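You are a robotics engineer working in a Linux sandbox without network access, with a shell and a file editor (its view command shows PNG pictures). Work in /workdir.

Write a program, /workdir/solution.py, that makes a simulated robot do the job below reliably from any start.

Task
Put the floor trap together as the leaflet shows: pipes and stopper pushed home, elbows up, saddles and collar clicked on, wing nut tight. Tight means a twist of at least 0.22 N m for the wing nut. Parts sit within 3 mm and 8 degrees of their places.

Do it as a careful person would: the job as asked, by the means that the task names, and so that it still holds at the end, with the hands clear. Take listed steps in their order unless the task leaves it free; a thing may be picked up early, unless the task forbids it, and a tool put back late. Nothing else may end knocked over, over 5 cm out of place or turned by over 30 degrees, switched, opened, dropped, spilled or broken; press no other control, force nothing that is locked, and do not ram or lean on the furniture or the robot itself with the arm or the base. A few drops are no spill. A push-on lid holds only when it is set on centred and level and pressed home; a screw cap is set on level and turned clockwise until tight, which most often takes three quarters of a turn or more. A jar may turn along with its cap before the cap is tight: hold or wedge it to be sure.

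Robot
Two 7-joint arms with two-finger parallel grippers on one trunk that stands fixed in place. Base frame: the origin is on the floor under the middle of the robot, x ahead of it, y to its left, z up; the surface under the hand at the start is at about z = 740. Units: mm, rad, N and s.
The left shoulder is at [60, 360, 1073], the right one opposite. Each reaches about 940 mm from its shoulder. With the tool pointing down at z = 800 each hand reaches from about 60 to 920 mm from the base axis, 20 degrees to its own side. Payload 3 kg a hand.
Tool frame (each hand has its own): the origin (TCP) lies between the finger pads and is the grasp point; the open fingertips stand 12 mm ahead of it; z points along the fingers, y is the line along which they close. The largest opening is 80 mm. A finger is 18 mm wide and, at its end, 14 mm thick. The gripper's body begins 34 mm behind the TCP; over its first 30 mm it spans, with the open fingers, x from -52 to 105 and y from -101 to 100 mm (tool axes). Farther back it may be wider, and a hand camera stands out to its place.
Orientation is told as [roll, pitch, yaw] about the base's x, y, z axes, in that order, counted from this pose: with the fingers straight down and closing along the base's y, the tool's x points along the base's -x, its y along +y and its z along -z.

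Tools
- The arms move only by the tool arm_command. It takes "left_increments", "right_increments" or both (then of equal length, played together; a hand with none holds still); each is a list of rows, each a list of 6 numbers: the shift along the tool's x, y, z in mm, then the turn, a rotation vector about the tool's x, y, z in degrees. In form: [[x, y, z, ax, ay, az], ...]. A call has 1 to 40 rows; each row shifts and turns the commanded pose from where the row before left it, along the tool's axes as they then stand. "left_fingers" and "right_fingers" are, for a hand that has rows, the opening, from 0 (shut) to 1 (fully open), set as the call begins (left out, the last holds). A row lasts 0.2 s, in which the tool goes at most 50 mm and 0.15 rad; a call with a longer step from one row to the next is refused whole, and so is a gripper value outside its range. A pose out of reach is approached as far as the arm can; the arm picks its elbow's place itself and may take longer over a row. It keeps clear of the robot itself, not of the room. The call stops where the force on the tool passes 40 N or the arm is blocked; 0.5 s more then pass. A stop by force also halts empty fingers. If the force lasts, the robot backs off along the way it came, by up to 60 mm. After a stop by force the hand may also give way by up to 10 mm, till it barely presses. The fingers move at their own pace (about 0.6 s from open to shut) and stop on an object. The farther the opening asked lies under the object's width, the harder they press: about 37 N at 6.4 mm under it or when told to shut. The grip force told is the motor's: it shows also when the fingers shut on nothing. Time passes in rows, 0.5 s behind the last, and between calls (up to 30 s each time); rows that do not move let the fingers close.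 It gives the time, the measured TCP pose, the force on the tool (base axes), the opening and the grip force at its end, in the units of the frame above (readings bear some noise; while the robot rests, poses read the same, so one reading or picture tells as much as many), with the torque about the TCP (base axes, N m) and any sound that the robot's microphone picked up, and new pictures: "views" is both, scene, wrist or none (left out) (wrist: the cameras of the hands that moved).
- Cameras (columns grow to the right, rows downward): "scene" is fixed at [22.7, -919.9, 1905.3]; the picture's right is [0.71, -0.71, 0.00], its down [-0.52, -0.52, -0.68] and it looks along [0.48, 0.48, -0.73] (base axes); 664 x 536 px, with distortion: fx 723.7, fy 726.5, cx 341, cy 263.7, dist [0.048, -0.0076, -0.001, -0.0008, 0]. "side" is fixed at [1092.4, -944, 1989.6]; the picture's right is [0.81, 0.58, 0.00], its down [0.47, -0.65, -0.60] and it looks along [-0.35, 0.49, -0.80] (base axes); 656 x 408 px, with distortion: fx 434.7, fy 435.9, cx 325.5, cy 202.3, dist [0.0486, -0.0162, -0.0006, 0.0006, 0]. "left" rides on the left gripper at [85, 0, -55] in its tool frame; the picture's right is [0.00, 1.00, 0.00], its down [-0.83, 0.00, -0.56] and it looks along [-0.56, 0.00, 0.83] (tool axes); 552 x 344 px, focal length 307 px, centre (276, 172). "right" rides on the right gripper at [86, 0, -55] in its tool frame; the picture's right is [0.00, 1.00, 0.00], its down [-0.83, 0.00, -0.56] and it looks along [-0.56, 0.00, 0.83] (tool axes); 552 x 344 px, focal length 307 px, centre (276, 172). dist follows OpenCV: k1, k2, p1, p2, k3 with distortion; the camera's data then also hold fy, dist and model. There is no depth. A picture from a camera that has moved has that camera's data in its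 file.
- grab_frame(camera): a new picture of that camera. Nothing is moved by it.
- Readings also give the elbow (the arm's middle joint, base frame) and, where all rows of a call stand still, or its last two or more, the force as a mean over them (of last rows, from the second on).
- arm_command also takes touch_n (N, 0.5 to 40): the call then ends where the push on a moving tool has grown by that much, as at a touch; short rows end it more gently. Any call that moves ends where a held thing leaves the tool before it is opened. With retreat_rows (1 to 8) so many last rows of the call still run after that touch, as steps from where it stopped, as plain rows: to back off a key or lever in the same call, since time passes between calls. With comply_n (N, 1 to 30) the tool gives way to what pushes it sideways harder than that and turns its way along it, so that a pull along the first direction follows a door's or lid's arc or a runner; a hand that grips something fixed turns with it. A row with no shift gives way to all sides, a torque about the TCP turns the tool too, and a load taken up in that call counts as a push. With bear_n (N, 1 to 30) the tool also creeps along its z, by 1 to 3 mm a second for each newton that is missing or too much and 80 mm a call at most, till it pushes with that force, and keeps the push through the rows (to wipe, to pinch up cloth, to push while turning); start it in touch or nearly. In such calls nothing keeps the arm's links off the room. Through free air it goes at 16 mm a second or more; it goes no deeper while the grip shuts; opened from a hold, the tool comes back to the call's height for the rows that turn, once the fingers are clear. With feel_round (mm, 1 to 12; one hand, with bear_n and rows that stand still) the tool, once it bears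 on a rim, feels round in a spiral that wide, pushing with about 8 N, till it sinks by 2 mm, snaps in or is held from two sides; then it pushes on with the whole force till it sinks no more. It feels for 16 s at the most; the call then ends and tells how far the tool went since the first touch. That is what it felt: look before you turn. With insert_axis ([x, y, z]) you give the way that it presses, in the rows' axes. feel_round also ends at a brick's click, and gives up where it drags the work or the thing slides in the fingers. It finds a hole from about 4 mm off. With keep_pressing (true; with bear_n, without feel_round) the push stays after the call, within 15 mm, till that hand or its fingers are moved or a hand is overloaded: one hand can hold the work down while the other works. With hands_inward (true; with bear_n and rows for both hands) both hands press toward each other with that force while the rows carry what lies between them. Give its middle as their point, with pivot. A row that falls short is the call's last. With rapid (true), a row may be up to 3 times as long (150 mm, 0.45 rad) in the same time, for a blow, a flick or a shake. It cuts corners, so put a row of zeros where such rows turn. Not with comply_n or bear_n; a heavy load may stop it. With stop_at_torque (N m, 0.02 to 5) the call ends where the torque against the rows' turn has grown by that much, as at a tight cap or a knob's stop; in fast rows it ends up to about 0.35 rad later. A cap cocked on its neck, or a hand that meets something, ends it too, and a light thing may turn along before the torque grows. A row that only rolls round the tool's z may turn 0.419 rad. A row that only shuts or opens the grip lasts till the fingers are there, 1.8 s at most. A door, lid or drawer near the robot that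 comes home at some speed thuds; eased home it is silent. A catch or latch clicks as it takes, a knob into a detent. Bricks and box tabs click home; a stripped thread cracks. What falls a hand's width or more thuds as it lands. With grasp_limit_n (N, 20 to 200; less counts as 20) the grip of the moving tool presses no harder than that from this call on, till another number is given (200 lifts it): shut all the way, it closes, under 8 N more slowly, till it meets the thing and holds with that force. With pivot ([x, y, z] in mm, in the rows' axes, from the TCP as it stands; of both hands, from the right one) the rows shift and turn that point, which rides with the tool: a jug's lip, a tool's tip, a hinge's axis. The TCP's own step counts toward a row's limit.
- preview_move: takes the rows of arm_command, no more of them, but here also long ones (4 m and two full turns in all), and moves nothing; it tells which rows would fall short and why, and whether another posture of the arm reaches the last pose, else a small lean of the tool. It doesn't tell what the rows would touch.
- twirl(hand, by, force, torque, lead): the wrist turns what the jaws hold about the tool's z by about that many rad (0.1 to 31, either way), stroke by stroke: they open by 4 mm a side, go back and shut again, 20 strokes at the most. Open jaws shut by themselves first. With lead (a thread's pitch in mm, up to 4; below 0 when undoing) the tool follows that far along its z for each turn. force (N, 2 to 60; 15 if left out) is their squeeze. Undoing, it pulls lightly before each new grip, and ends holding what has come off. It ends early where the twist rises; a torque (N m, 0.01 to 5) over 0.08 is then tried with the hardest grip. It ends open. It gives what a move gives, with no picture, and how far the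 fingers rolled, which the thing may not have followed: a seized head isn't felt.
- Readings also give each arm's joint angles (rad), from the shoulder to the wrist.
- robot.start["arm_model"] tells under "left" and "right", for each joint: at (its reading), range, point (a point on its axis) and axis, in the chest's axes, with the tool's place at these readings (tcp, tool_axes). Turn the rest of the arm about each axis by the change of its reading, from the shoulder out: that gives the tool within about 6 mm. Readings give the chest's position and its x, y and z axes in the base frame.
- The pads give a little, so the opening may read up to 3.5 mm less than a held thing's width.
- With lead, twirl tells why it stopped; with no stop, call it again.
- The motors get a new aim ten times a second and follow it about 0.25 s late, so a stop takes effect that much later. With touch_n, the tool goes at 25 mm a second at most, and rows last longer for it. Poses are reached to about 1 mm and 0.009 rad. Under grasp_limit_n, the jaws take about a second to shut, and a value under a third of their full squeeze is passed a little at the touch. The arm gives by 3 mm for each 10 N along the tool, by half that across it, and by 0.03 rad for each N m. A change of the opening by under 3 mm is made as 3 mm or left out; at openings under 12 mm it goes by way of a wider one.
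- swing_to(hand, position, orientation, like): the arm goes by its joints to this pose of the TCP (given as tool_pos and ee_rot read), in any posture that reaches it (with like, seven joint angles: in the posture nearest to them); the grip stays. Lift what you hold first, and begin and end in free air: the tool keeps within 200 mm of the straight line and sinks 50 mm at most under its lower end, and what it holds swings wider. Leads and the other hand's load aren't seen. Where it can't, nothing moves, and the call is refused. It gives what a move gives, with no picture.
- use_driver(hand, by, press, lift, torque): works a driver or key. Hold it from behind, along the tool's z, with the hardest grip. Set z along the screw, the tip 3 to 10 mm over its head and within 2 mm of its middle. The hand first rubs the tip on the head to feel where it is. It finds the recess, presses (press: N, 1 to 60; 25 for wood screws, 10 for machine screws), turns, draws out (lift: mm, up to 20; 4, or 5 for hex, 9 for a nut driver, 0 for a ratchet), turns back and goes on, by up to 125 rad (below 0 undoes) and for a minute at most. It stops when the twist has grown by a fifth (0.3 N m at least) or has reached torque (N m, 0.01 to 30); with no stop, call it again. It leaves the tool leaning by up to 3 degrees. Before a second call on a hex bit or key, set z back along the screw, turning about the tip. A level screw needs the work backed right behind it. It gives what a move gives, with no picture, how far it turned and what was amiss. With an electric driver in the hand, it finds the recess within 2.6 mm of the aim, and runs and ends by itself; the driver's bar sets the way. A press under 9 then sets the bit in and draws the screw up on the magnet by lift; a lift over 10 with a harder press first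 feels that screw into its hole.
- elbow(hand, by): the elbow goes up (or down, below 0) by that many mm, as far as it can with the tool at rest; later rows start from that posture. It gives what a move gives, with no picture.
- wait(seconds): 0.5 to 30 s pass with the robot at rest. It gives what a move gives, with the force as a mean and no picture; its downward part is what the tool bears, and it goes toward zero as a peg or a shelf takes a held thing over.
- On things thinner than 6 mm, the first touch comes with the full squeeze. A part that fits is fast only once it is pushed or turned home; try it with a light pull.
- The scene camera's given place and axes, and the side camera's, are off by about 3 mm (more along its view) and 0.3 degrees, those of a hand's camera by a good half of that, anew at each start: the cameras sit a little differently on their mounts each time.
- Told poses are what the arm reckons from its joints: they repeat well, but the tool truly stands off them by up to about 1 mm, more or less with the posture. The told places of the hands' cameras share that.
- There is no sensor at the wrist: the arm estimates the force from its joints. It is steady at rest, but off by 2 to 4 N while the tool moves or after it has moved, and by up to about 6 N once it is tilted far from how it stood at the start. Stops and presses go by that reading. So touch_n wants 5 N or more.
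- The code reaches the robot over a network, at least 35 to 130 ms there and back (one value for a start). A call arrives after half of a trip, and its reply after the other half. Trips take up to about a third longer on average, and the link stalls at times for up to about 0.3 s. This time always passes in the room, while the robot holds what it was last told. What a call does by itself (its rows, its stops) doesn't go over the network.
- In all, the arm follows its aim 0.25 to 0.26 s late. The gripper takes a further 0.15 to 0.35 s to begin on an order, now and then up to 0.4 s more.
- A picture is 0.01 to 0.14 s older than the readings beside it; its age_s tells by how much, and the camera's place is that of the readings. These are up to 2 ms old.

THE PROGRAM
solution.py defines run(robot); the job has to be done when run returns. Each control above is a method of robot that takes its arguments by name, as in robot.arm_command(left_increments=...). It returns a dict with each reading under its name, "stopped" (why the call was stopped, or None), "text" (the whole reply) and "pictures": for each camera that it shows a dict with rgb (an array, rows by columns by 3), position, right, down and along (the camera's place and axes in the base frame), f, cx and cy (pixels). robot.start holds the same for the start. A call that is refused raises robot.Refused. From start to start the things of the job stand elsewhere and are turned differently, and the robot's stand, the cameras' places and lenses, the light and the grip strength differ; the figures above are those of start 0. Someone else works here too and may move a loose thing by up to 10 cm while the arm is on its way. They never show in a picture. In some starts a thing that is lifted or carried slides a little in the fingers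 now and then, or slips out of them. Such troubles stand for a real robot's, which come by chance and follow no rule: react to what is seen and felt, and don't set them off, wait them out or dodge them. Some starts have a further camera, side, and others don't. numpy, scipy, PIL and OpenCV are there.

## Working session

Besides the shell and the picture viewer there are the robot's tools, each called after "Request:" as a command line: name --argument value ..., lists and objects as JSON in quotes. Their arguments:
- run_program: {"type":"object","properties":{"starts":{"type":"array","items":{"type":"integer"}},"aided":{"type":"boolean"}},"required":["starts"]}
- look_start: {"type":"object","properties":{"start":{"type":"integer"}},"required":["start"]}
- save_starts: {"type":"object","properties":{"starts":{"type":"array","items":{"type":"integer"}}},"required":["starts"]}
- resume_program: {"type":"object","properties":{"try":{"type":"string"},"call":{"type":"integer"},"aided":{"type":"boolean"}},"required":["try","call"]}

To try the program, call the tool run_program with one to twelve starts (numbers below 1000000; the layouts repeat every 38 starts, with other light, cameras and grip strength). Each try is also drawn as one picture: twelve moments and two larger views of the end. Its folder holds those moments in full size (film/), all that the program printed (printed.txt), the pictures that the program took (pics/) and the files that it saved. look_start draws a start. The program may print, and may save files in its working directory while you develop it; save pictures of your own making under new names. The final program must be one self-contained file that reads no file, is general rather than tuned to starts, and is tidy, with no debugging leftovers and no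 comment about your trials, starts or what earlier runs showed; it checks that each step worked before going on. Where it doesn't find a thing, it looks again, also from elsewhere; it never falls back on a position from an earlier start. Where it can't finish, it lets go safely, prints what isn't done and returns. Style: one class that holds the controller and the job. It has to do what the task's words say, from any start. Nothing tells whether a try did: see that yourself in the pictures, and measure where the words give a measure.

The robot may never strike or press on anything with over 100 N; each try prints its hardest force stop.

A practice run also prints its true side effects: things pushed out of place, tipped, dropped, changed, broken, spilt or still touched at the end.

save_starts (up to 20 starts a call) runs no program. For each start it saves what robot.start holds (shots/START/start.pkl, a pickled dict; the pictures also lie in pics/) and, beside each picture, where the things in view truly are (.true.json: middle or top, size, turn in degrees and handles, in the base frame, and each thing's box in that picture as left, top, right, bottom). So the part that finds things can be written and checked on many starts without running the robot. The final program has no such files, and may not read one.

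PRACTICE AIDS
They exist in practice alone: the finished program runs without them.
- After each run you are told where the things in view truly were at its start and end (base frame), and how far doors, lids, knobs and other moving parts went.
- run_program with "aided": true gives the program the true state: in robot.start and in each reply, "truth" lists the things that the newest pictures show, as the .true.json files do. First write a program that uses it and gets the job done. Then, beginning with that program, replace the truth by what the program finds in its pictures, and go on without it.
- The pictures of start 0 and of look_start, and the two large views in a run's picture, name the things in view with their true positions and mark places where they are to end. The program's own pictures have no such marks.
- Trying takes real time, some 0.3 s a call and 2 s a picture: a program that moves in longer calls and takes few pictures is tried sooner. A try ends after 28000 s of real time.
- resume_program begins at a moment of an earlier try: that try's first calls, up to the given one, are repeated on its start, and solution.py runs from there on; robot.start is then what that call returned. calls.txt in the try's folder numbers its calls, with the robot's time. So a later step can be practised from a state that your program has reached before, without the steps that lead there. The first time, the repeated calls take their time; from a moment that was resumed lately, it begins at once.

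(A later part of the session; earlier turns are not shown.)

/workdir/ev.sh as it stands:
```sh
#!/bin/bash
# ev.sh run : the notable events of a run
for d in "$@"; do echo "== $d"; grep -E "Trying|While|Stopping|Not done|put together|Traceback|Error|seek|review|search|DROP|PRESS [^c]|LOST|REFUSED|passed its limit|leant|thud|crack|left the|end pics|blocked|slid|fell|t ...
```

Request:
run_program --starts '[112,113,114,115,116,117,118,119,120,121,122,123]'

```text
start 112: the program ran to its end; ended at 1433 s after 786 calls; force stops 0; side effects: none; picture: runs/044_start112/film.png
truly, at the start (base frame, mm): test bung middle [497.0, 244.0, 756.0], turned 89.0 degrees; test bung middle [576.0, 242.0, 756.0], turned -50.0 degrees; test bung middle [796.0, 2.0, 756.0], turned -133.0 degrees; siphon baffle middle [732.0, -305.0, 787.0], turned -90.0 degrees; sealing lid middle [667.0, -465.0, 752.0], turned -80.0 degrees; inlet branch middle [504.0, 371.0, 777.0], turned 161.0 degrees; pipe saddle middle [504.0, -465.0, 748.0], turned -121.0 degrees; inlet branch middle [596.0, 359.0, 777.0], turned -170.0 degrees; pipe saddle middle [829.0, -294.0, 748.0], turned -86.0 degrees; inlet branch middle [674.0, 309.0, 777.0], turned 179.0 degrees; pipe saddle middle [634.0, -298.0, 748.0], turned 93.0 degrees; blanking stopper middle [811.0, 245.0, 763.0], turned -161.0 degrees; outlet pipe middle [768.0, 345.0, 772.0], turned -180.0 degrees; riser collar middle [913.0, -460.0, 759.0], turned 158.0 degrees; wing nut middle [489.0, -377.0, 750.0], turned -37.0 degrees
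truly, at the end (base frame, mm): test bung middle [520.0, -122.0, 832.0], turned -90.0 degrees; test bung middle [694.0, 118.0, 832.0], turned 90.0 degrees; test bung middle [694.0, -178.0, 832.0], turned -90.0 degrees; siphon baffle middle [669.0, -29.0, 830.0], turned 90.0 degrees; sealing lid middle [645.0, -30.0, 892.0], turned 40.0 degrees; inlet branch middle [548.0, -100.0, 791.0], turned -54.0 degrees; pipe saddle middle [562.0, -91.0, 784.0], turned -144.0 degrees; inlet branch middle [682.0, 84.0, 791.0], turned 162.0 degrees; pipe saddle middle [677.0, 68.0, 784.0], turned -108.0 degrees; inlet branch middle [682.0, -144.0, 791.0], turned 18.0 degrees; pipe saddle middle [677.0, -128.0, 784.0], turned -72.0 degrees; blanking stopper middle [580.0, 17.0, 777.0], turned -126.0 degrees; outlet pipe middle [754.0, -30.0, 814.0], turned 90.0 degrees; riser collar middle [645.0, -30.0, 868.0], turned -163.0 degrees; wing nut middle [645.0, -30.0, 915.0], turned -23.0 degrees

start 113: the program ran to its end; ended at 1421 s after 769 calls; force stops 1, the hardest at 42 N; side effects: none; picture: runs/044_start113/film.png
truly, at the start (base frame, mm): test bung middle [745.0, 259.0, 756.0], turned -159.0 degrees; test bung middle [573.0, 524.0, 756.0], turned 124.0 degrees; test bung middle [867.0, 84.0, 756.0], turned -74.0 degrees; siphon baffle middle [781.0, -255.0, 787.0], turned -90.0 degrees; sealing lid middle [630.0, -322.0, 752.0], turned -100.0 degrees; inlet branch middle [560.0, 409.0, 777.0], turned 163.0 degrees; pipe saddle middle [868.0, -107.0, 748.0], turned 93.0 degrees; inlet branch middle [645.0, 293.0, 777.0], turned 178.0 degrees; pipe saddle middle [924.0, -281.0, 748.0], turned 151.0 degrees; inlet branch middle [720.0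, 413.0, 777.0], turned -179.0 degrees; pipe saddle middle [507.0, 38.0, 769.0], turned -13.0 degrees; blanking stopper middle [855.0, 220.0, 763.0], turned -156.0 degrees; outlet pipe middle [818.0, 394.0, 772.0], turned -180.0 degrees; riser collar middle [795.0, -458.0, 759.0], turned 88.0 degrees; wing nut middle [597.0, -532.0, 750.0], turned -41.0 degrees
truly, at the end (base frame, mm): test bung middle [744.0, 169.0, 831.0], turned -88.0 degrees; test bung middle [569.0, -73.0, 831.0], turned 89.0 degrees; test bung middle [744.0, -129.0, 832.0], turned -90.0 degrees; siphon baffle middle [719.0, 19.0, 830.0], turned 90.0 degrees; sealing lid middle [695.0, 20.0, 892.0], turned -75.0 degrees; inlet branch middle [598.0, -50.0, 791.0], turned -54.0 degrees; pipe saddle middle [612.0, -41.0, 784.0], turned -144.0 degrees; inlet branch middle [732.0, -94.0, 791.0], turned 18.0 degrees; pipe saddle middle [727.0, 118.0, 784.0], turned 72.0 degrees; inlet branch middle [732.0, 133.0, 791.0], turned 162.0 degrees; pipe saddle middle [727.0, -78.0, 784.0], turned -72.0 degrees; blanking stopper middle [630.0, 67.0, 777.0], turned -126.0 degrees; outlet pipe middle [804.0, 20.0, 814.0], turned 90.0 degrees; riser collar middle [695.0, 20.0, 868.0], turned 119.0 degrees; wing nut middle [695.0, 20.0, 915.0], turned -8.0 degrees

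start 114: the program ran to its end; ended at 1873 s after 972 calls; force stops 0; side effects: none; picture: runs/044_start114/film.png
truly, at the start (base frame, mm): test bung middle [560.0, 162.0, 756.0], turned 79.0 degrees; test bung middle [852.0, 9.0, 756.0], turned -167.0 degrees; test bung middle [668.0, 167.0, 756.0], turned -107.0 degrees; siphon baffle middle [781.0, -355.0, 787.0], turned -90.0 degrees; sealing lid middle [676.0, -575.0, 752.0], turned 77.0 degrees; inlet branch middle [571.0, 291.0, 777.0], turned 179.0 degrees; pipe saddle middle [548.0, -543.0, 748.0], turned -84.0 degrees; inlet branch middle [653.0, 303.0, 777.0], turned 173.0 degrees; pipe saddle middle [807.0, -554.0, 748.0], turned 20.0 degrees; inlet branch middle [730.0, 283.0, 777.0], turned -178.0 degrees; pipe saddle middle [860.0, -169.0, 748.0], turned 36.0 degrees; blanking stopper middle [832.0, 193.0, 763.0], turned 178.0 degrees; outlet pipe middle [818.0, 294.0, 772.0], turned -180.0 degrees; riser collar middle [939.0, -485.0, 759.0], turned 171.0 degrees; wing nut middle [564.0, -389.0, 750.0], turned 14.0 degrees
truly, at the end (base frame, mm): test bung middle [743.0, 69.0, 832.0], turned -90.0 degrees; test bung middle [569.0, -172.0, 831.0], turned -89.0 degrees; test bung middle [744.0, -229.0, 831.0], turned 89.0 degrees; siphon baffle middle [719.0, -80.0, 830.0], turned 90.0 degrees; sealing lid middle [695.0, -80.0, 892.0], turned 135.0 degrees; inlet branch middle [598.0, -150.0, 791.0], turned -54.0 degrees; pipe saddle middle [612.0, -141.0, 784.0], turned -144.0 degrees; inlet branch middle [732.0, 33.0, 791.0], turned 162.0 degrees; pipe saddle middle [727.0, 18.0, 784.0], turned 72.0 degrees; inlet branch middle [732.0, -194.0, 791.0], turned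 18.0 degrees; pipe saddle middle [727.0, -178.0, 784.0], turned -72.0 degrees; outlet pipe middle [804.0, -80.0, 814.0], turned 90.0 degrees; riser collar middle [695.0, -80.0, 868.0], turned -172.0 degrees; wing nut middle [695.0, -80.0, 915.0], turned -10.0 degrees

start 115: the program ran to its end; ended at 1380 s after 779 calls; force stops 0; side effects: none; picture: runs/044_start115/film.png
truly, at the start (base frame, mm): test bung middle [838.0, 230.0, 756.0], turned -158.0 degrees; test bung middle [795.0, 75.0, 756.0], turned -129.0 degrees; test bung middle [852.0, 358.0, 756.0], turned -177.0 degrees; siphon baffle middle [731.0, -205.0, 787.0], turned -90.0 degrees; sealing lid middle [630.0, -392.0, 752.0], turned -99.0 degrees; inlet branch middle [499.0, 425.0, 777.0], turned -176.0 degrees; pipe saddle middle [501.0, -462.0, 748.0], turned 3.0 degrees; inlet branch middle [580.0, 404.0, 777.0], turned 173.0 degrees; pipe saddle middle [822.0, -137.0, 748.0], turned -135.0 degrees; inlet branch middle [679.0, 324.0, 777.0], turned 179.0 degrees; pipe saddle middle [478.0, -238.0, 748.0], turned 180.0 degrees; blanking stopper middle [770.0, 332.0, 763.0], turned 173.0 degrees; outlet pipe middle [768.0, 445.0, 772.0], turned -180.0 degrees; riser collar middle [793.0, -358.0, 759.0], turned 92.0 degrees; wing nut middle [567.0, -158.0, 750.0], turned -15.0 degrees
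truly, at the end (base frame, mm): test bung middle [694.0, -79.0, 832.0], turned 91.0 degrees; test bung middle [519.0, -22.0, 831.0], turned 90.0 degrees; test bung middle [692.0, 219.0, 832.0], turned -92.0 degrees; siphon baffle middle [669.0, 70.0, 830.0], turned -90.0 degrees; sealing lid middle [645.0, 70.0, 892.0], turned 169.0 degrees; inlet branch middle [548.0, 0.0, 791.0], turned -54.0 degrees; pipe saddle middle [562.0, 9.0, 784.0], turned -144.0 degrees; inlet branch middle [682.0, 183.0, 791.0], turned 162.0 degrees; pipe saddle middle [677.0, -28.0, 784.0], turned -72.0 degrees; inlet branch middle [682.0, -44.0, 791.0], turned 18.0 degrees; pipe saddle middle [677.0, 168.0, 784.0], turned 72.0 degrees; blanking stopper middle [580.0, 117.0, 777.0], turned -126.0 degrees; outlet pipe middle [754.0, 70.0, 814.0], turned 90.0 degrees; riser collar middle [645.0, 70.0, 868.0], turned 129.0 degrees; wing nut middle [645.0, 70.0, 915.0], turned 159.0 degrees

start 116: the program ran to its end; ended at 1578 s after 871 calls; force stops 0; side effects: none; picture: runs/044_start116/film.png
truly, at the start (base frame, mm): test bung middle [498.0, 179.0, 756.0], turned -86.0 degrees; test bung middle [630.0, 178.0, 756.0], turned -63.0 degrees; test bung middle [841.0, -43.0, 756.0], turned 61.0 degrees; siphon baffle middle [731.0, -355.0, 787.0], turned -90.0 degrees; sealing lid middle [615.0, -503.0, 752.0], turned 29.0 degrees; inlet branch middle [489.0, 326.0, 777.0], turned -178.0 degrees; pipe saddle middle [601.0, -364.0, 748.0], turned -4.0 degrees; inlet branch middle [578.0, 300.0, 777.0], turned 178.0 degrees; pipe saddle middle [817.0, -287.0, 748.0], turned 60.0 degrees; inlet branch middle [670.0, 323.0, 777.0], turned -176.0 degrees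; pipe saddle middle [829.0, -179.0, 748.0], turned 79.0 degrees; blanking stopper middle [816.0, 110.0, 763.0], turned 142.0 degrees; outlet pipe middle [768.0, 295.0, 772.0], turned -180.0 degrees; riser collar middle [861.0, -499.0, 759.0], turned 116.0 degrees; wing nut middle [486.0, -417.0, 750.0], turned 31.0 degrees
truly, at the end (base frame, mm): test bung middle [519.0, -172.0, 831.0], turned -90.0 degrees; test bung middle [693.0, 68.0, 831.0], turned -91.0 degrees; test bung middle [694.0, -228.0, 831.0], turned -90.0 degrees; siphon baffle middle [669.0, -80.0, 830.0], turned 90.0 degrees; sealing lid middle [645.0, -80.0, 892.0], turned 114.0 degrees; inlet branch middle [548.0, -150.0, 791.0], turned -54.0 degrees; pipe saddle middle [562.0, -141.0, 784.0], turned -144.0 degrees; inlet branch middle [682.0, -194.0, 791.0], turned 18.0 degrees; pipe saddle middle [677.0, 18.0, 784.0], turned 72.0 degrees; inlet branch middle [682.0, 33.0, 791.0], turned 162.0 degrees; pipe saddle middle [677.0, -178.0, 784.0], turned -72.0 degrees; blanking stopper middle [580.0, -33.0, 777.0], turned -126.0 degrees; outlet pipe middle [754.0, -80.0, 814.0], turned 90.0 degrees; riser collar middle [645.0, -80.0, 868.0], turned 76.0 degrees; wing nut middle [645.0, -80.0, 915.0], turned -54.0 degrees

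start 117: the program ran to its end; ended at 1462 s after 818 calls; force stops 0; side effects: none; picture: runs/044_start117/film.png
truly, at the start (base frame, mm): test bung middle [488.0, 163.0, 756.0], turned -88.0 degrees; test bung middle [623.0, 170.0, 756.0], turned 86.0 degrees; test bung middle [808.0, 3.0, 756.0], turned -118.0 degrees; siphon baffle middle [731.0, -355.0, 787.0], turned -90.0 degrees; sealing lid middle [626.0, -516.0, 752.0], turned 46.0 degrees; inlet branch middle [526.0, 265.0, 777.0], turned -178.0 degrees; pipe saddle middle [810.0, -205.0, 748.0], turned 159.0 degrees; inlet branch middle [601.0, 297.0, 777.0], turned -176.0 degrees; pipe saddle middle [567.0, -360.0, 748.0], turned -30.0 degrees; inlet branch middle [691.0, 307.0, 777.0], turned -179.0 degrees; pipe saddle middle [489.0, -548.0, 748.0], turned -160.0 degrees; blanking stopper middle [781.0, 145.0, 763.0], turned -158.0 degrees; outlet pipe middle [768.0, 295.0, 772.0], turned -180.0 degrees; riser collar middle [838.0, -544.0, 759.0], turned 59.0 degrees; wing nut middle [868.0, -333.0, 750.0], turned -160.0 degrees
truly, at the end (base frame, mm): test bung middle [519.0, -172.0, 831.0], turned -90.0 degrees; test bung middle [694.0, -228.0, 831.0], turned -92.0 degrees; test bung middle [693.0, 69.0, 831.0], turned 91.0 degrees; siphon baffle middle [669.0, -81.0, 830.0], turned 90.0 degrees; sealing lid middle [644.0, -80.0, 892.0], turned 105.0 degrees; inlet branch middle [682.0, -194.0, 791.0], turned 18.0 degrees; pipe saddle middle [677.0, -178.0, 784.0], turned -72.0 degrees; inlet branch middle [548.0, -150.0, 791.0], turned -54.0 degrees; pipe saddle middle [677.0, 18.0, 784.0], turned -108.0 degrees; inlet branch middle [682.0, 33.0, 791.0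], turned 162.0 degrees; pipe saddle middle [562.0, -141.0, 784.0], turned -144.0 degrees; blanking stopper middle [580.0, -33.0, 777.0], turned -126.0 degrees; outlet pipe middle [754.0, -80.0, 814.0], turned 90.0 degrees; riser collar middle [645.0, -80.0, 868.0], turned -179.0 degrees; wing nut middle [645.0, -80.0, 915.0], turned 89.0 degrees

start 118: the program ran to its end; ended at 1578 s after 869 calls; force stops 1, the hardest at 40 N; side effects: none; picture: runs/044_start118/film.png
truly, at the start (base frame, mm): test bung middle [487.0, 158.0, 756.0], turned -170.0 degrees; test bung middle [708.0, 164.0, 756.0], turned 164.0 degrees; test bung middle [804.0, 16.0, 756.0], turned -131.0 degrees; siphon baffle middle [732.0, -355.0, 787.0], turned -90.0 degrees; sealing lid middle [541.0, -531.0, 752.0], turned -84.0 degrees; inlet branch middle [516.0, 276.0, 777.0], turned -176.0 degrees; pipe saddle middle [619.0, -337.0, 769.0], turned 89.0 degrees; inlet branch middle [595.0, 310.0, 777.0], turned 174.0 degrees; pipe saddle middle [731.0, -554.0, 748.0], turned 126.0 degrees; inlet branch middle [678.0, 303.0, 777.0], turned 172.0 degrees; pipe saddle middle [808.0, -114.0, 748.0], turned -16.0 degrees; blanking stopper middle [803.0, 150.0, 763.0], turned 151.0 degrees; outlet pipe middle [768.0, 295.0, 772.0], turned -180.0 degrees; riser collar middle [902.0, -424.0, 759.0], turned -158.0 degrees; wing nut middle [465.0, -316.0, 750.0], turned -114.0 degrees
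truly, at the end (base frame, mm): test bung middle [519.0, -171.0, 831.0], turned 91.0 degrees; test bung middle [694.0, -229.0, 832.0], turned 91.0 degrees; test bung middle [694.0, 69.0, 831.0], turned -91.0 degrees; siphon baffle middle [669.0, -80.0, 830.0], turned 90.0 degrees; sealing lid middle [645.0, -80.0, 892.0], turned -86.0 degrees; inlet branch middle [548.0, -150.0, 791.0], turned -54.0 degrees; pipe saddle middle [677.0, -178.0, 784.0], turned -72.0 degrees; inlet branch middle [682.0, 34.0, 791.0], turned 162.0 degrees; pipe saddle middle [562.0, -141.0, 784.0], turned -144.0 degrees; inlet branch middle [682.0, -194.0, 791.0], turned 18.0 degrees; pipe saddle middle [677.0, 18.0, 784.0], turned -108.0 degrees; blanking stopper middle [580.0, -33.0, 777.0], turned -126.0 degrees; outlet pipe middle [754.0, -80.0, 814.0], turned 90.0 degrees; riser collar middle [645.0, -80.0, 868.0], turned -39.0 degrees; wing nut middle [645.0, -80.0, 915.0], turned -74.0 degrees

start 119: the program ran to its end; ended at 727 s after 362 calls; force stops 0; side effects: none; picture: runs/044_start119/film.png
truly, at the start (base frame, mm): test bung middle [630.0, 286.0, 756.0], turned 2.0 degrees; test bung middle [855.0, 180.0, 756.0], turned 41.0 degrees; test bung middle [759.0, 295.0, 756.0], turned 133.0 degrees; siphon baffle middle [781.0, -255.0, 787.0], turned -90.0 degrees; sealing lid middle [677.0, -461.0, 752.0], turned -77.0 degrees; inlet branch middle [547.0, 371.0, 777.0], turned 176.0 degrees; pipe saddle middle [642.0, -334.0, 748.0], turned -78.0 degrees; inlet branch middle [625.0, 398.0, 777.0], turned 174.0 degrees; pipe saddle middle [912.0, -301.0, 748.0], turned -119.0 degrees; inlet branch middle [728.0, 428.0, 777.0], turned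 -162.0 degrees; pipe saddle middle [847.0, -142.0, 748.0], turned -132.0 degrees; blanking stopper middle [868.0, 271.0, 763.0], turned -166.0 degrees; outlet pipe middle [818.0, 394.0, 772.0], turned -180.0 degrees; riser collar middle [854.0, -433.0, 759.0], turned -100.0 degrees; wing nut middle [576.0, -238.0, 750.0], turned -70.0 degrees
truly, at the end (base frame, mm): test bung middle [630.0, 286.0, 756.0], turned 2.0 degrees; test bung middle [855.0, 180.0, 756.0], turned 41.0 degrees; test bung middle [759.0, 295.0, 756.0], turned 133.0 degrees; siphon baffle middle [719.0, 20.0, 830.0], turned 90.0 degrees; sealing lid middle [677.0, -461.0, 752.0], turned -77.0 degrees; inlet branch middle [619.0, -75.0, 776.0], turned -96.0 degrees; pipe saddle middle [642.0, -334.0, 748.0], turned -78.0 degrees; inlet branch middle [732.0, -94.0, 791.0], turned 18.0 degrees; pipe saddle middle [912.0, -301.0, 748.0], turned -119.0 degrees; inlet branch middle [732.0, 133.0, 791.0], turned 162.0 degrees; pipe saddle middle [847.0, -142.0, 748.0], turned -132.0 degrees; blanking stopper middle [630.0, 67.0, 777.0], turned -126.0 degrees; outlet pipe middle [804.0, 20.0, 814.0], turned 90.0 degrees; riser collar middle [854.0, -433.0, 759.0], turned -100.0 degrees; wing nut middle [576.0, -238.0, 750.0], turned -70.0 degrees

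start 120: the program ran to its end; ended at 1971 s after 914 calls; force stops 0; side effects: ft saddle0 on the floor; picture: runs/044_start120/film.png
truly, at the start (base frame, mm): test bung middle [573.0, 302.0, 756.0], turned -167.0 degrees; test bung middle [713.0, 269.0, 756.0], turned -79.0 degrees; test bung middle [897.0, 300.0, 756.0], turned -107.0 degrees; siphon baffle middle [781.0, -255.0, 787.0], turned -90.0 degrees; sealing lid middle [670.0, -376.0, 752.0], turned 88.0 degrees; inlet branch middle [563.0, 414.0, 777.0], turned 161.0 degrees; pipe saddle middle [633.0, -251.0, 748.0], turned -135.0 degrees; inlet branch middle [657.0, 428.0, 777.0], turned -180.0 degrees; pipe saddle middle [859.0, -308.0, 748.0], turned 8.0 degrees; inlet branch middle [730.0, 385.0, 777.0], turned 173.0 degrees; pipe saddle middle [838.0, -198.0, 748.0], turned -155.0 degrees; blanking stopper middle [793.0, 258.0, 763.0], turned 159.0 degrees; outlet pipe middle [818.0, 394.0, 772.0], turned -180.0 degrees; riser collar middle [847.0, -444.0, 759.0], turned -94.0 degrees; wing nut middle [542.0, -362.0, 750.0], turned 21.0 degrees
truly, at the end (base frame, mm): test bung middle [573.0, 302.0, 756.0], turned -167.0 degrees; test bung middle [713.0, 269.0, 756.0], turned -79.0 degrees; test bung middle [897.0, 300.0, 756.0], turned -107.0 degrees; siphon baffle middle [719.0, 20.0, 830.0], turned 90.0 degrees; sealing lid middle [670.0, -376.0, 752.0], turned 88.0 degrees; inlet branch middle [598.0, -50.0, 791.0], turned -54.0 degrees; pipe saddle middle [253.0, -247.0, 28.0], turned -161.0 degrees; inlet branch middle [732.0, 133.0, 791.0], turned 162.0 degrees; pipe saddle middle [727.0, 118.0, 784.0], turned 72.0 degrees; inlet branch middle [732.0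, -94.0, 791.0], turned 18.0 degrees; pipe saddle middle [727.0, -78.0, 784.0], turned -72.0 degrees; blanking stopper middle [630.0, 67.0, 777.0], turned -126.0 degrees; outlet pipe middle [804.0, 20.0, 814.0], turned 90.0 degrees; riser collar middle [847.0, -444.0, 759.0], turned -94.0 degrees; wing nut middle [542.0, -362.0, 750.0], turned 21.0 degrees

start 121: the program ran to its end; ended at 1885 s after 963 calls; force stops 0; side effects: none; picture: runs/044_start121/film.png
truly, at the start (base frame, mm): test bung middle [559.0, 164.0, 756.0], turned -82.0 degrees; test bung middle [650.0, 183.0, 756.0], turned -60.0 degrees; test bung middle [875.0, -24.0, 756.0], turned -64.0 degrees; siphon baffle middle [781.0, -355.0, 787.0], turned -90.0 degrees; sealing lid middle [646.0, -553.0, 752.0], turned -25.0 degrees; inlet branch middle [564.0, 291.0, 777.0], turned -179.0 degrees; pipe saddle middle [579.0, -414.0, 748.0], turned -88.0 degrees; inlet branch middle [632.0, 299.0, 777.0], turned 176.0 degrees; pipe saddle middle [502.0, -568.0, 748.0], turned -3.0 degrees; inlet branch middle [731.0, 307.0, 777.0], turned -163.0 degrees; pipe saddle middle [673.0, -329.0, 748.0], turned -91.0 degrees; blanking stopper middle [835.0, 156.0, 763.0], turned 155.0 degrees; outlet pipe middle [818.0, 294.0, 772.0], turned -180.0 degrees; riser collar middle [859.0, -526.0, 759.0], turned 58.0 degrees; wing nut middle [516.0, -293.0, 750.0], turned 45.0 degrees
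truly, at the end (base frame, mm): test bung middle [569.0, -172.0, 831.0], turned 90.0 degrees; test bung middle [744.0, 68.0, 831.0], turned 90.0 degrees; test bung middle [743.0, -228.0, 831.0], turned 88.0 degrees; siphon baffle middle [719.0, -80.0, 830.0], turned 90.0 degrees; sealing lid middle [696.0, -80.0, 892.0], turned -23.0 degrees; inlet branch middle [598.0, -150.0, 791.0], turned -54.0 degrees; pipe saddle middle [727.0, 18.0, 784.0], turned 72.0 degrees; inlet branch middle [732.0, 33.0, 791.0], turned 162.0 degrees; pipe saddle middle [612.0, -141.0, 784.0], turned -144.0 degrees; inlet branch middle [732.0, -194.0, 791.0], turned 18.0 degrees; pipe saddle middle [727.0, -178.0, 784.0], turned -72.0 degrees; blanking stopper middle [630.0, -33.0, 777.0], turned -126.0 degrees; outlet pipe middle [804.0, -80.0, 814.0], turned 90.0 degrees; riser collar middle [695.0, -80.0, 868.0], turned -19.0 degrees; wing nut middle [695.0, -80.0, 915.0], turned 100.0 degrees

start 122: the program ran to its end; ended at 1326 s after 764 calls; force stops 1, the hardest at 43 N; side effects: none; picture: runs/044_start122/film.png
truly, at the start (base frame, mm): test bung middle [550.0, 183.0, 756.0], turned 33.0 degrees; test bung middle [819.0, -31.0, 756.0], turned 156.0 degrees; test bung middle [679.0, 212.0, 756.0], turned -7.0 degrees; siphon baffle middle [731.0, -355.0, 787.0], turned -90.0 degrees; sealing lid middle [644.0, -552.0, 752.0], turned -97.0 degrees; inlet branch middle [506.0, 297.0, 777.0], turned -179.0 degrees; pipe saddle middle [615.0, -398.0, 748.0], turned -179.0 degrees; inlet branch middle [586.0, 341.0, 777.0], turned 172.0 degrees; pipe saddle middle [494.0, -276.0, 769.0], turned 71.0 degrees; inlet branch middle [662.0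, 333.0, 777.0], turned 179.0 degrees; pipe saddle middle [679.0, -287.0, 769.0], turned -94.0 degrees; blanking stopper middle [825.0, 193.0, 763.0], turned -156.0 degrees; outlet pipe middle [768.0, 295.0, 772.0], turned -180.0 degrees; riser collar middle [852.0, -528.0, 759.0], turned 96.0 degrees; wing nut middle [523.0, -465.0, 750.0], turned 18.0 degrees
truly, at the end (base frame, mm): test bung middle [519.0, -172.0, 831.0], turned 90.0 degrees; test bung middle [693.0, -229.0, 831.0], turned -90.0 degrees; test bung middle [693.0, 69.0, 832.0], turned 90.0 degrees; siphon baffle middle [669.0, -80.0, 830.0], turned 90.0 degrees; sealing lid middle [646.0, -81.0, 892.0], turned -8.0 degrees; inlet branch middle [682.0, -194.0, 791.0], turned 18.0 degrees; pipe saddle middle [677.0, 18.0, 784.0], turned -108.0 degrees; inlet branch middle [548.0, -150.0, 791.0], turned -54.0 degrees; pipe saddle middle [677.0, -178.0, 784.0], turned 108.0 degrees; inlet branch middle [682.0, 33.0, 791.0], turned 162.0 degrees; pipe saddle middle [562.0, -141.0, 784.0], turned 36.0 degrees; blanking stopper middle [580.0, -33.0, 777.0], turned -126.0 degrees; outlet pipe middle [754.0, -80.0, 814.0], turned 90.0 degrees; riser collar middle [645.0, -80.0, 868.0], turned -144.0 degrees; wing nut middle [645.0, -80.0, 915.0], turned 96.0 degrees

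start 123: the program ran to its end; ended at 1844 s after 993 calls; force stops 0; side effects: none; picture: runs/044_start123/film.png
truly, at the start (base frame, mm): test bung middle [571.0, 256.0, 756.0], turned -92.0 degrees; test bung middle [899.0, 392.0, 756.0], turned 173.0 degrees; test bung middle [814.0, 137.0, 756.0], turned 56.0 degrees; siphon baffle middle [731.0, -255.0, 787.0], turned -90.0 degrees; sealing lid middle [638.0, -447.0, 752.0], turned -88.0 degrees; inlet branch middle [517.0, 387.0, 777.0], turned -175.0 degrees; pipe saddle middle [534.0, -463.0, 748.0], turned -163.0 degrees; inlet branch middle [605.0, 372.0, 777.0], turned -180.0 degrees; pipe saddle middle [911.0, -248.0, 748.0], turned -9.0 degrees; inlet branch middle [691.0, 397.0, 777.0], turned 178.0 degrees; pipe saddle middle [817.0, -98.0, 748.0], turned -146.0 degrees; blanking stopper middle [786.0, 267.0, 763.0], turned 176.0 degrees; outlet pipe middle [768.0, 395.0, 772.0], turned -180.0 degrees; riser collar middle [786.0, -479.0, 759.0], turned -14.0 degrees; wing nut middle [668.0, -243.0, 750.0], turned 112.0 degrees
truly, at the end (base frame, mm): test bung middle [693.0, 168.0, 831.0], turned -91.0 degrees; test bung middle [519.0, -72.0, 832.0], turned 92.0 degrees; test bung middle [693.0, -129.0, 832.0], turned 89.0 degrees; siphon baffle middle [669.0, 19.0, 830.0], turned 90.0 degrees; sealing lid middle [645.0, 20.0, 892.0], turned 120.0 degrees; inlet branch middle [548.0, -50.0, 791.0], turned -54.0 degrees; pipe saddle middle [562.0, -41.0, 784.0], turned -144.0 degrees; inlet branch middle [682.0, -94.0, 791.0], turned 18.0 degrees; pipe saddle middle [677.0, 118.0, 784.0], turned 72.0 degrees; inlet branch middle [682.0, 133.0, 791.0], turned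 162.0 degrees; pipe saddle middle [677.0, -78.0, 784.0], turned 108.0 degrees; blanking stopper middle [580.0, 67.0, 777.0], turned -126.0 degrees; outlet pipe middle [754.0, 20.0, 814.0], turned 90.0 degrees; riser collar middle [645.0, 20.0, 868.0], turned 25.0 degrees; wing nut middle [645.0, 20.0, 915.0], turned 38.0 degrees
```

```bash
cd /workdir && N=30 ./ev.sh 044_start119 044_start120; N=8 W=100 ./ev.sh 044_start11[2-8] 044_start12[1-3] | grep -v "put together"
```

```text
== 044_start119
 #208 arm_command r [ 610.3 -121.6 871.4] w37.2 row 4 (right): the held thing left the tool 
Trying again: the branch slipped out of the fingers.
#250 t516 review lost: ['branch']
#268 t549 search branch 4 1.01[619 -75 776][0. 1. 0.]
#268 t549 seek branch [619. -75. 776.] tilt 87
Stopping: no grip leads the branch to its place.
Not done: branch, saddle, saddle, saddle, bung, bung, bung, collar, lid, nut
#362 t727 end pics 69 cpu 90
== 044_start120
Trying again: the stopper is not where it was.
#190 t396 search stopper 4 0.98[880 229 763][-0. -1. 0.]
#190 t396 seek stopper [880. 229. 763.] tilt 0
Trying again: the saddle is not where it was.
#474 t876 search saddle 4 0.94[ 600 -272 748][ 1. -0. -0.]
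#474 t876 seek saddle [ 600. -272. 748.] tilt 0
 #484 arm_command r [ 598.6 -267. 868.8] w0.0 row 25 (right): the held thing left the tool 
 #485 arm_command r [ 598.7 -267. 868.8] w39.9 heard: thud, thud
Trying again: the saddle slipped out of the fingers.
#529 t1001 review lost: ['saddle']
#546 t1034 search saddle 4 0.28[696 -84 777][ 0.5 0.7 -0.5]
#564 t1089 search ON TRAP saddle 4 0.33[694 65 839][ 0. -0.1 1. ]
#609 t1203 search saddle 11 0.27[712 162 791][-0. -0.8 -0.6]
#624 t1246 search saddle 4 0.28[599 -14 769][-0.7 -0.6 0.4]
#670 t1352 search saddle 12 0.26[715 167 754][-0.3 1. 0. ]
#684 t1395 search saddle 4 0.34[596 -11 773][ 0.7 -0.5 -0.5]
#684 t1395 seek saddle LOST
#774 t1583 search saddle 4 0.25[694 -85 779][-0.5 -0.6 -0.6]
#792 t1639 search ON TRAP saddle 4 0.25[689 65 850][-0. 0.4 0.9]
#837 t1754 search saddle 11 0.20[657 100 781][ 0. -0.8 -0.7]
#851 t1794 search saddle 4 0.65[692 -17 747][-0.4 0.4 -0.8]
#897 t1898 search saddle 12 0.24[627 15 783][ 0.2 0.3 -0.9]
#911 t1939 search saddle 4 0.22[617 22 797][ 0. -0.8 0.5]
#911 t1939 seek saddle [692. -17. 747.] tilt 66
Stopping: no grip leads the saddle to its place.
Not done: saddle, bung, bung, bung, collar, lid, nut
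#914 t1971 end pics 184 cpu 378
== 044_start11[2-8]
runs/044_start112/log.txt:#786 t1433 end pics 109 cpu 94
runs/044_start113/log.txt:#98 t201 search branch 24 0.84[721 413 776][0.1 0. 1. ] 0.84[646 293 776][
runs/044_start113/log.txt:#98 t201 search branch 24 0.29[817 395 776][0.1 0. 1. ]
runs/044_start113/log.txt: #530 arm_command l [745.3 169.7 844.3] w31.2 row 1 (left): F passed its l
runs/044_start113/log.txt:Trying again: the collar is not where it was.
runs/044_start113/log.txt:#592 t1097 search collar 4 1.00[ 720 -457 759][-0. -0. 1.]
runs/044_start113/log.txt:#592 t1097 seek collar [ 720. -457. 759.] tilt 0
== 044_start12[1-3]
runs/044_start121/log.txt:#98 t197 search saddle 24 0.83[ 579 -413 748][-1. 0. -0.] 0.82[ 674 -329 7
      2 runs/044_start121/log.txt:#98 t197 search saddle 24 0.23[ 493 -561 748][-1. 0. -0.]
runs/044_start121/log.txt: lea[1029 37 873] lid[ 647 -553 752] bra[631 300 776] bra[730 307 776] bra
runs/044_start121/log.txt:#140 t302 search saddle 11 0.39[ 495 -565 748][-1. 0. -0.]
runs/044_start121/log.txt:#158 t336 search saddle 4 0.84[ 501 -568 748][ 1. 0. -0.]
runs/044_start121/log.txt:#158 t336 seek saddle [ 501. -568. 748.] tilt 1
runs/044_start121/log.txt:#220 t520 search bung 4 0.89[881 51 757][-0. 0. 1.]
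runs/044_start121/log.txt:#220 t520 seek bung [881. 51. 757.] tilt 0
```

```bash
cd /workdir && grep -n -A14 "TAKE branch" runs/044_start119/log.txt | cut -c1-170 | head -50; echo; grep -B8 -A3 "held thing left" runs/044_start120/log.txt | cut -c1-170; ls runs/044_start119 | tr '\n' ' '
```

```text
39:#177 t371 TAKE branch l [547. 371. 776.] cost 6.0 w47 lean 3>3 sw [0. 0. 0.] [ 582. -120.  777.]
40-   seen [ 0.2 -0.1  0.2] q0.65 w 47.3
41-   held [-1.1  0.2  0.6 -0.2  0.   0.5] q 0.67/156 0.67/159
42-   #191 arm_command l [ 585.  -121.7  811.6] F[0 0 0] T0.22 w47.3 row 12 (left): F changed by as much as was asked; the commanded pose now lies on the row's line, as f
43:#194 t403 TAKE branch r [ 620. -120.  788.] cost 1.1 w47 lean 3>0 sw [0. 0. 0.] home
44-   seen [ 0.8 -0.7 -0.2] q0.56 w 47.3
45-   #208 arm_command r [ 610.3 -121.6  871.4] F[ 0 -1 -1] T-0.18 w37.2 row 4 (right): the held thing left the tool 
46-Trying again: the branch slipped out of the fingers.
47-#250 t516 review lost: ['branch']
48-#268 t549 search branch 4 1.01[619 -75 776][0. 1. 0.]
49-#268 t549 seek branch [619. -75. 776.] tilt 87
50:#268 t549 TAKE branch l [626. 397. 776.] cost 6.0 w47 lean 3>3 sw [0. 0. 0.] [562. 160. 777.]
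51-   seen [0.2 0.  0.1] q0.65 w 47.3
52-   held [ 0.7  0.2 -1.4 -0.5  0.  -0.3] q 0.72/151 0.73/150
53-   #285 arm_command l [565.2 159.  811. ] F[0 0 0] T0.09 w47.3 row 12 (left): F changed by as much as was asked; the commanded pose now lies on the row's line, as far 
54:#288 t609 TAKE branch r [600. 160. 788.] cost 1.1 w47 lean 3>0 sw [0. 0. 0.] home
55-   seen [-0.4  0.3  0.2] q0.67 w 47.3
56-   held [-1.   0.2 -0.2 -0.1 -0.  -0.1] q 0.79/106 0.82/108
57-   seat [ 0.7 -0.2 -0.2] q0.72/191
58-   held [-0.   0.   0.  -0.  -0.  -0.2] q 0.79/107 0.81/107
59-   seat [ 0.6 -0.3 -0.1] q0.77/122
60-   #309 enter r [ 744.5 -132.2  800.5] F[ 1  0 -1] T-0.14 w47.3  
61-   ahead 1.9 True
62-   #322 arm_command r [ 743.2 -128.3  799.4] F[  5 -17  -1] T0.14 w47.3  heard: snap
63-   push True calls 13 F [  5.3 -16.9  -0.8] ahead -2.2
64:#325 t667 TAKE branch l [729. 427. 776.] cost 1.1 w47 lean 3>0 sw [0. 0. 0.] home
65-   seen [ 0.3 -0.4  0.2] q0.67 w 47.3
66-   held [-0.4  0.1  0.   0.2  0.   0.2] q 0.72/117 0.77/114
67-   seat [-0.   0.2 -0.5] q0.60/188
68-   held [-0.   0.   0.1  0.   0.  -0. ] q 0.78/114 0.81/113
69-   seat [-0.1  0.5 -0.1] q0.72/120
70-   #345 enter l [744.3 171.8 800.7] F[ 0  2 -1] T-0.03 w47.3  
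71-   ahead 2.8 True
72-   #356 arm_command l [742.4 167.4 801.5] F[ 4 16  0] T-0.20 w47.3  heard: snap
73-   push True calls 11 F [ 3.9 15.5 -0.5] ahead -2.0
74-Stopping: no grip leads the branch to its place.
75-Not done: branch, saddle, saddle, saddle, bung, bung, bung, collar, lid, nut
76-#362 t727 end pics 69 cpu 90

   #445 arm_command r [ 588.7 -265.6  796.5] F[-1  1  0] T0.21 w26.9 row 12 (right): F changed by as much as was asked; the commanded pose now lies on the row's line, as 
#448 t822 TAKE saddle l [ 580. -260.  769.] cost 0.8 w28 lean 10>10 sw [0. 0. 0.] home
   seen [0. 0. 0.] q0.21 w 40.2
Trying again: the saddle is not where it was.
#474 t876 search saddle 4 0.94[ 600 -272  748][ 1. -0. -0.]
#474 t876 seek saddle [ 600. -272.  748.] tilt 0
#474 t876 TAKE saddle r [ 600. -272.  748.] cost 14.3 w28 lean 21>70 sw [0. 0. 0.] [ 580. -260.  740.]
   seen [-0.1 -0.3 -0.1] q0.56 w 26.9
   #484 arm_command r [ 598.6 -267.   868.8] F[0 1 0] T0.16 w0.0 row 25 (right): the held thing left the tool 
   #485 arm_command r [ 598.7 -267.   868.8] F[1 1 0] T0.14 w39.9  heard: thud, thud
Trying again: the saddle slipped out of the fingers.
#529 t1001 review lost: ['saddle']
calls.txt d0106_take_baffle.jpg d0111_held_baffle.jpg d0113_held_baffle.jpg d0119_done_baffle.jpg d0130_take_outlet.jpg d0135_held_outlet.jpg d0137_held_outlet.jpg d0158_take_stopper.jpg d0162_held_stopper.jpg d0164_held_stopper.jpg d0185_take_branch.jpg d0189_held_branch.jpg d0206_take_branch.jpg d0279_take_branch.jpg d0283_held_branch.jpg d0300_take_branch.jpg d0305_held_branch.jpg d0307_held_branch.jpg d0336_take_branch.jpg d0341_held_branch.jpg d0343_held_branch.jpg film film.png log.txt pics printed.txt solution.py state_119.pkl state_149.pkl state_177.pkl state_194.pkl state_250.pkl state_288.pkl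 state_325.pkl state_359.pkl state_98.pkl views_268.pkl 
```

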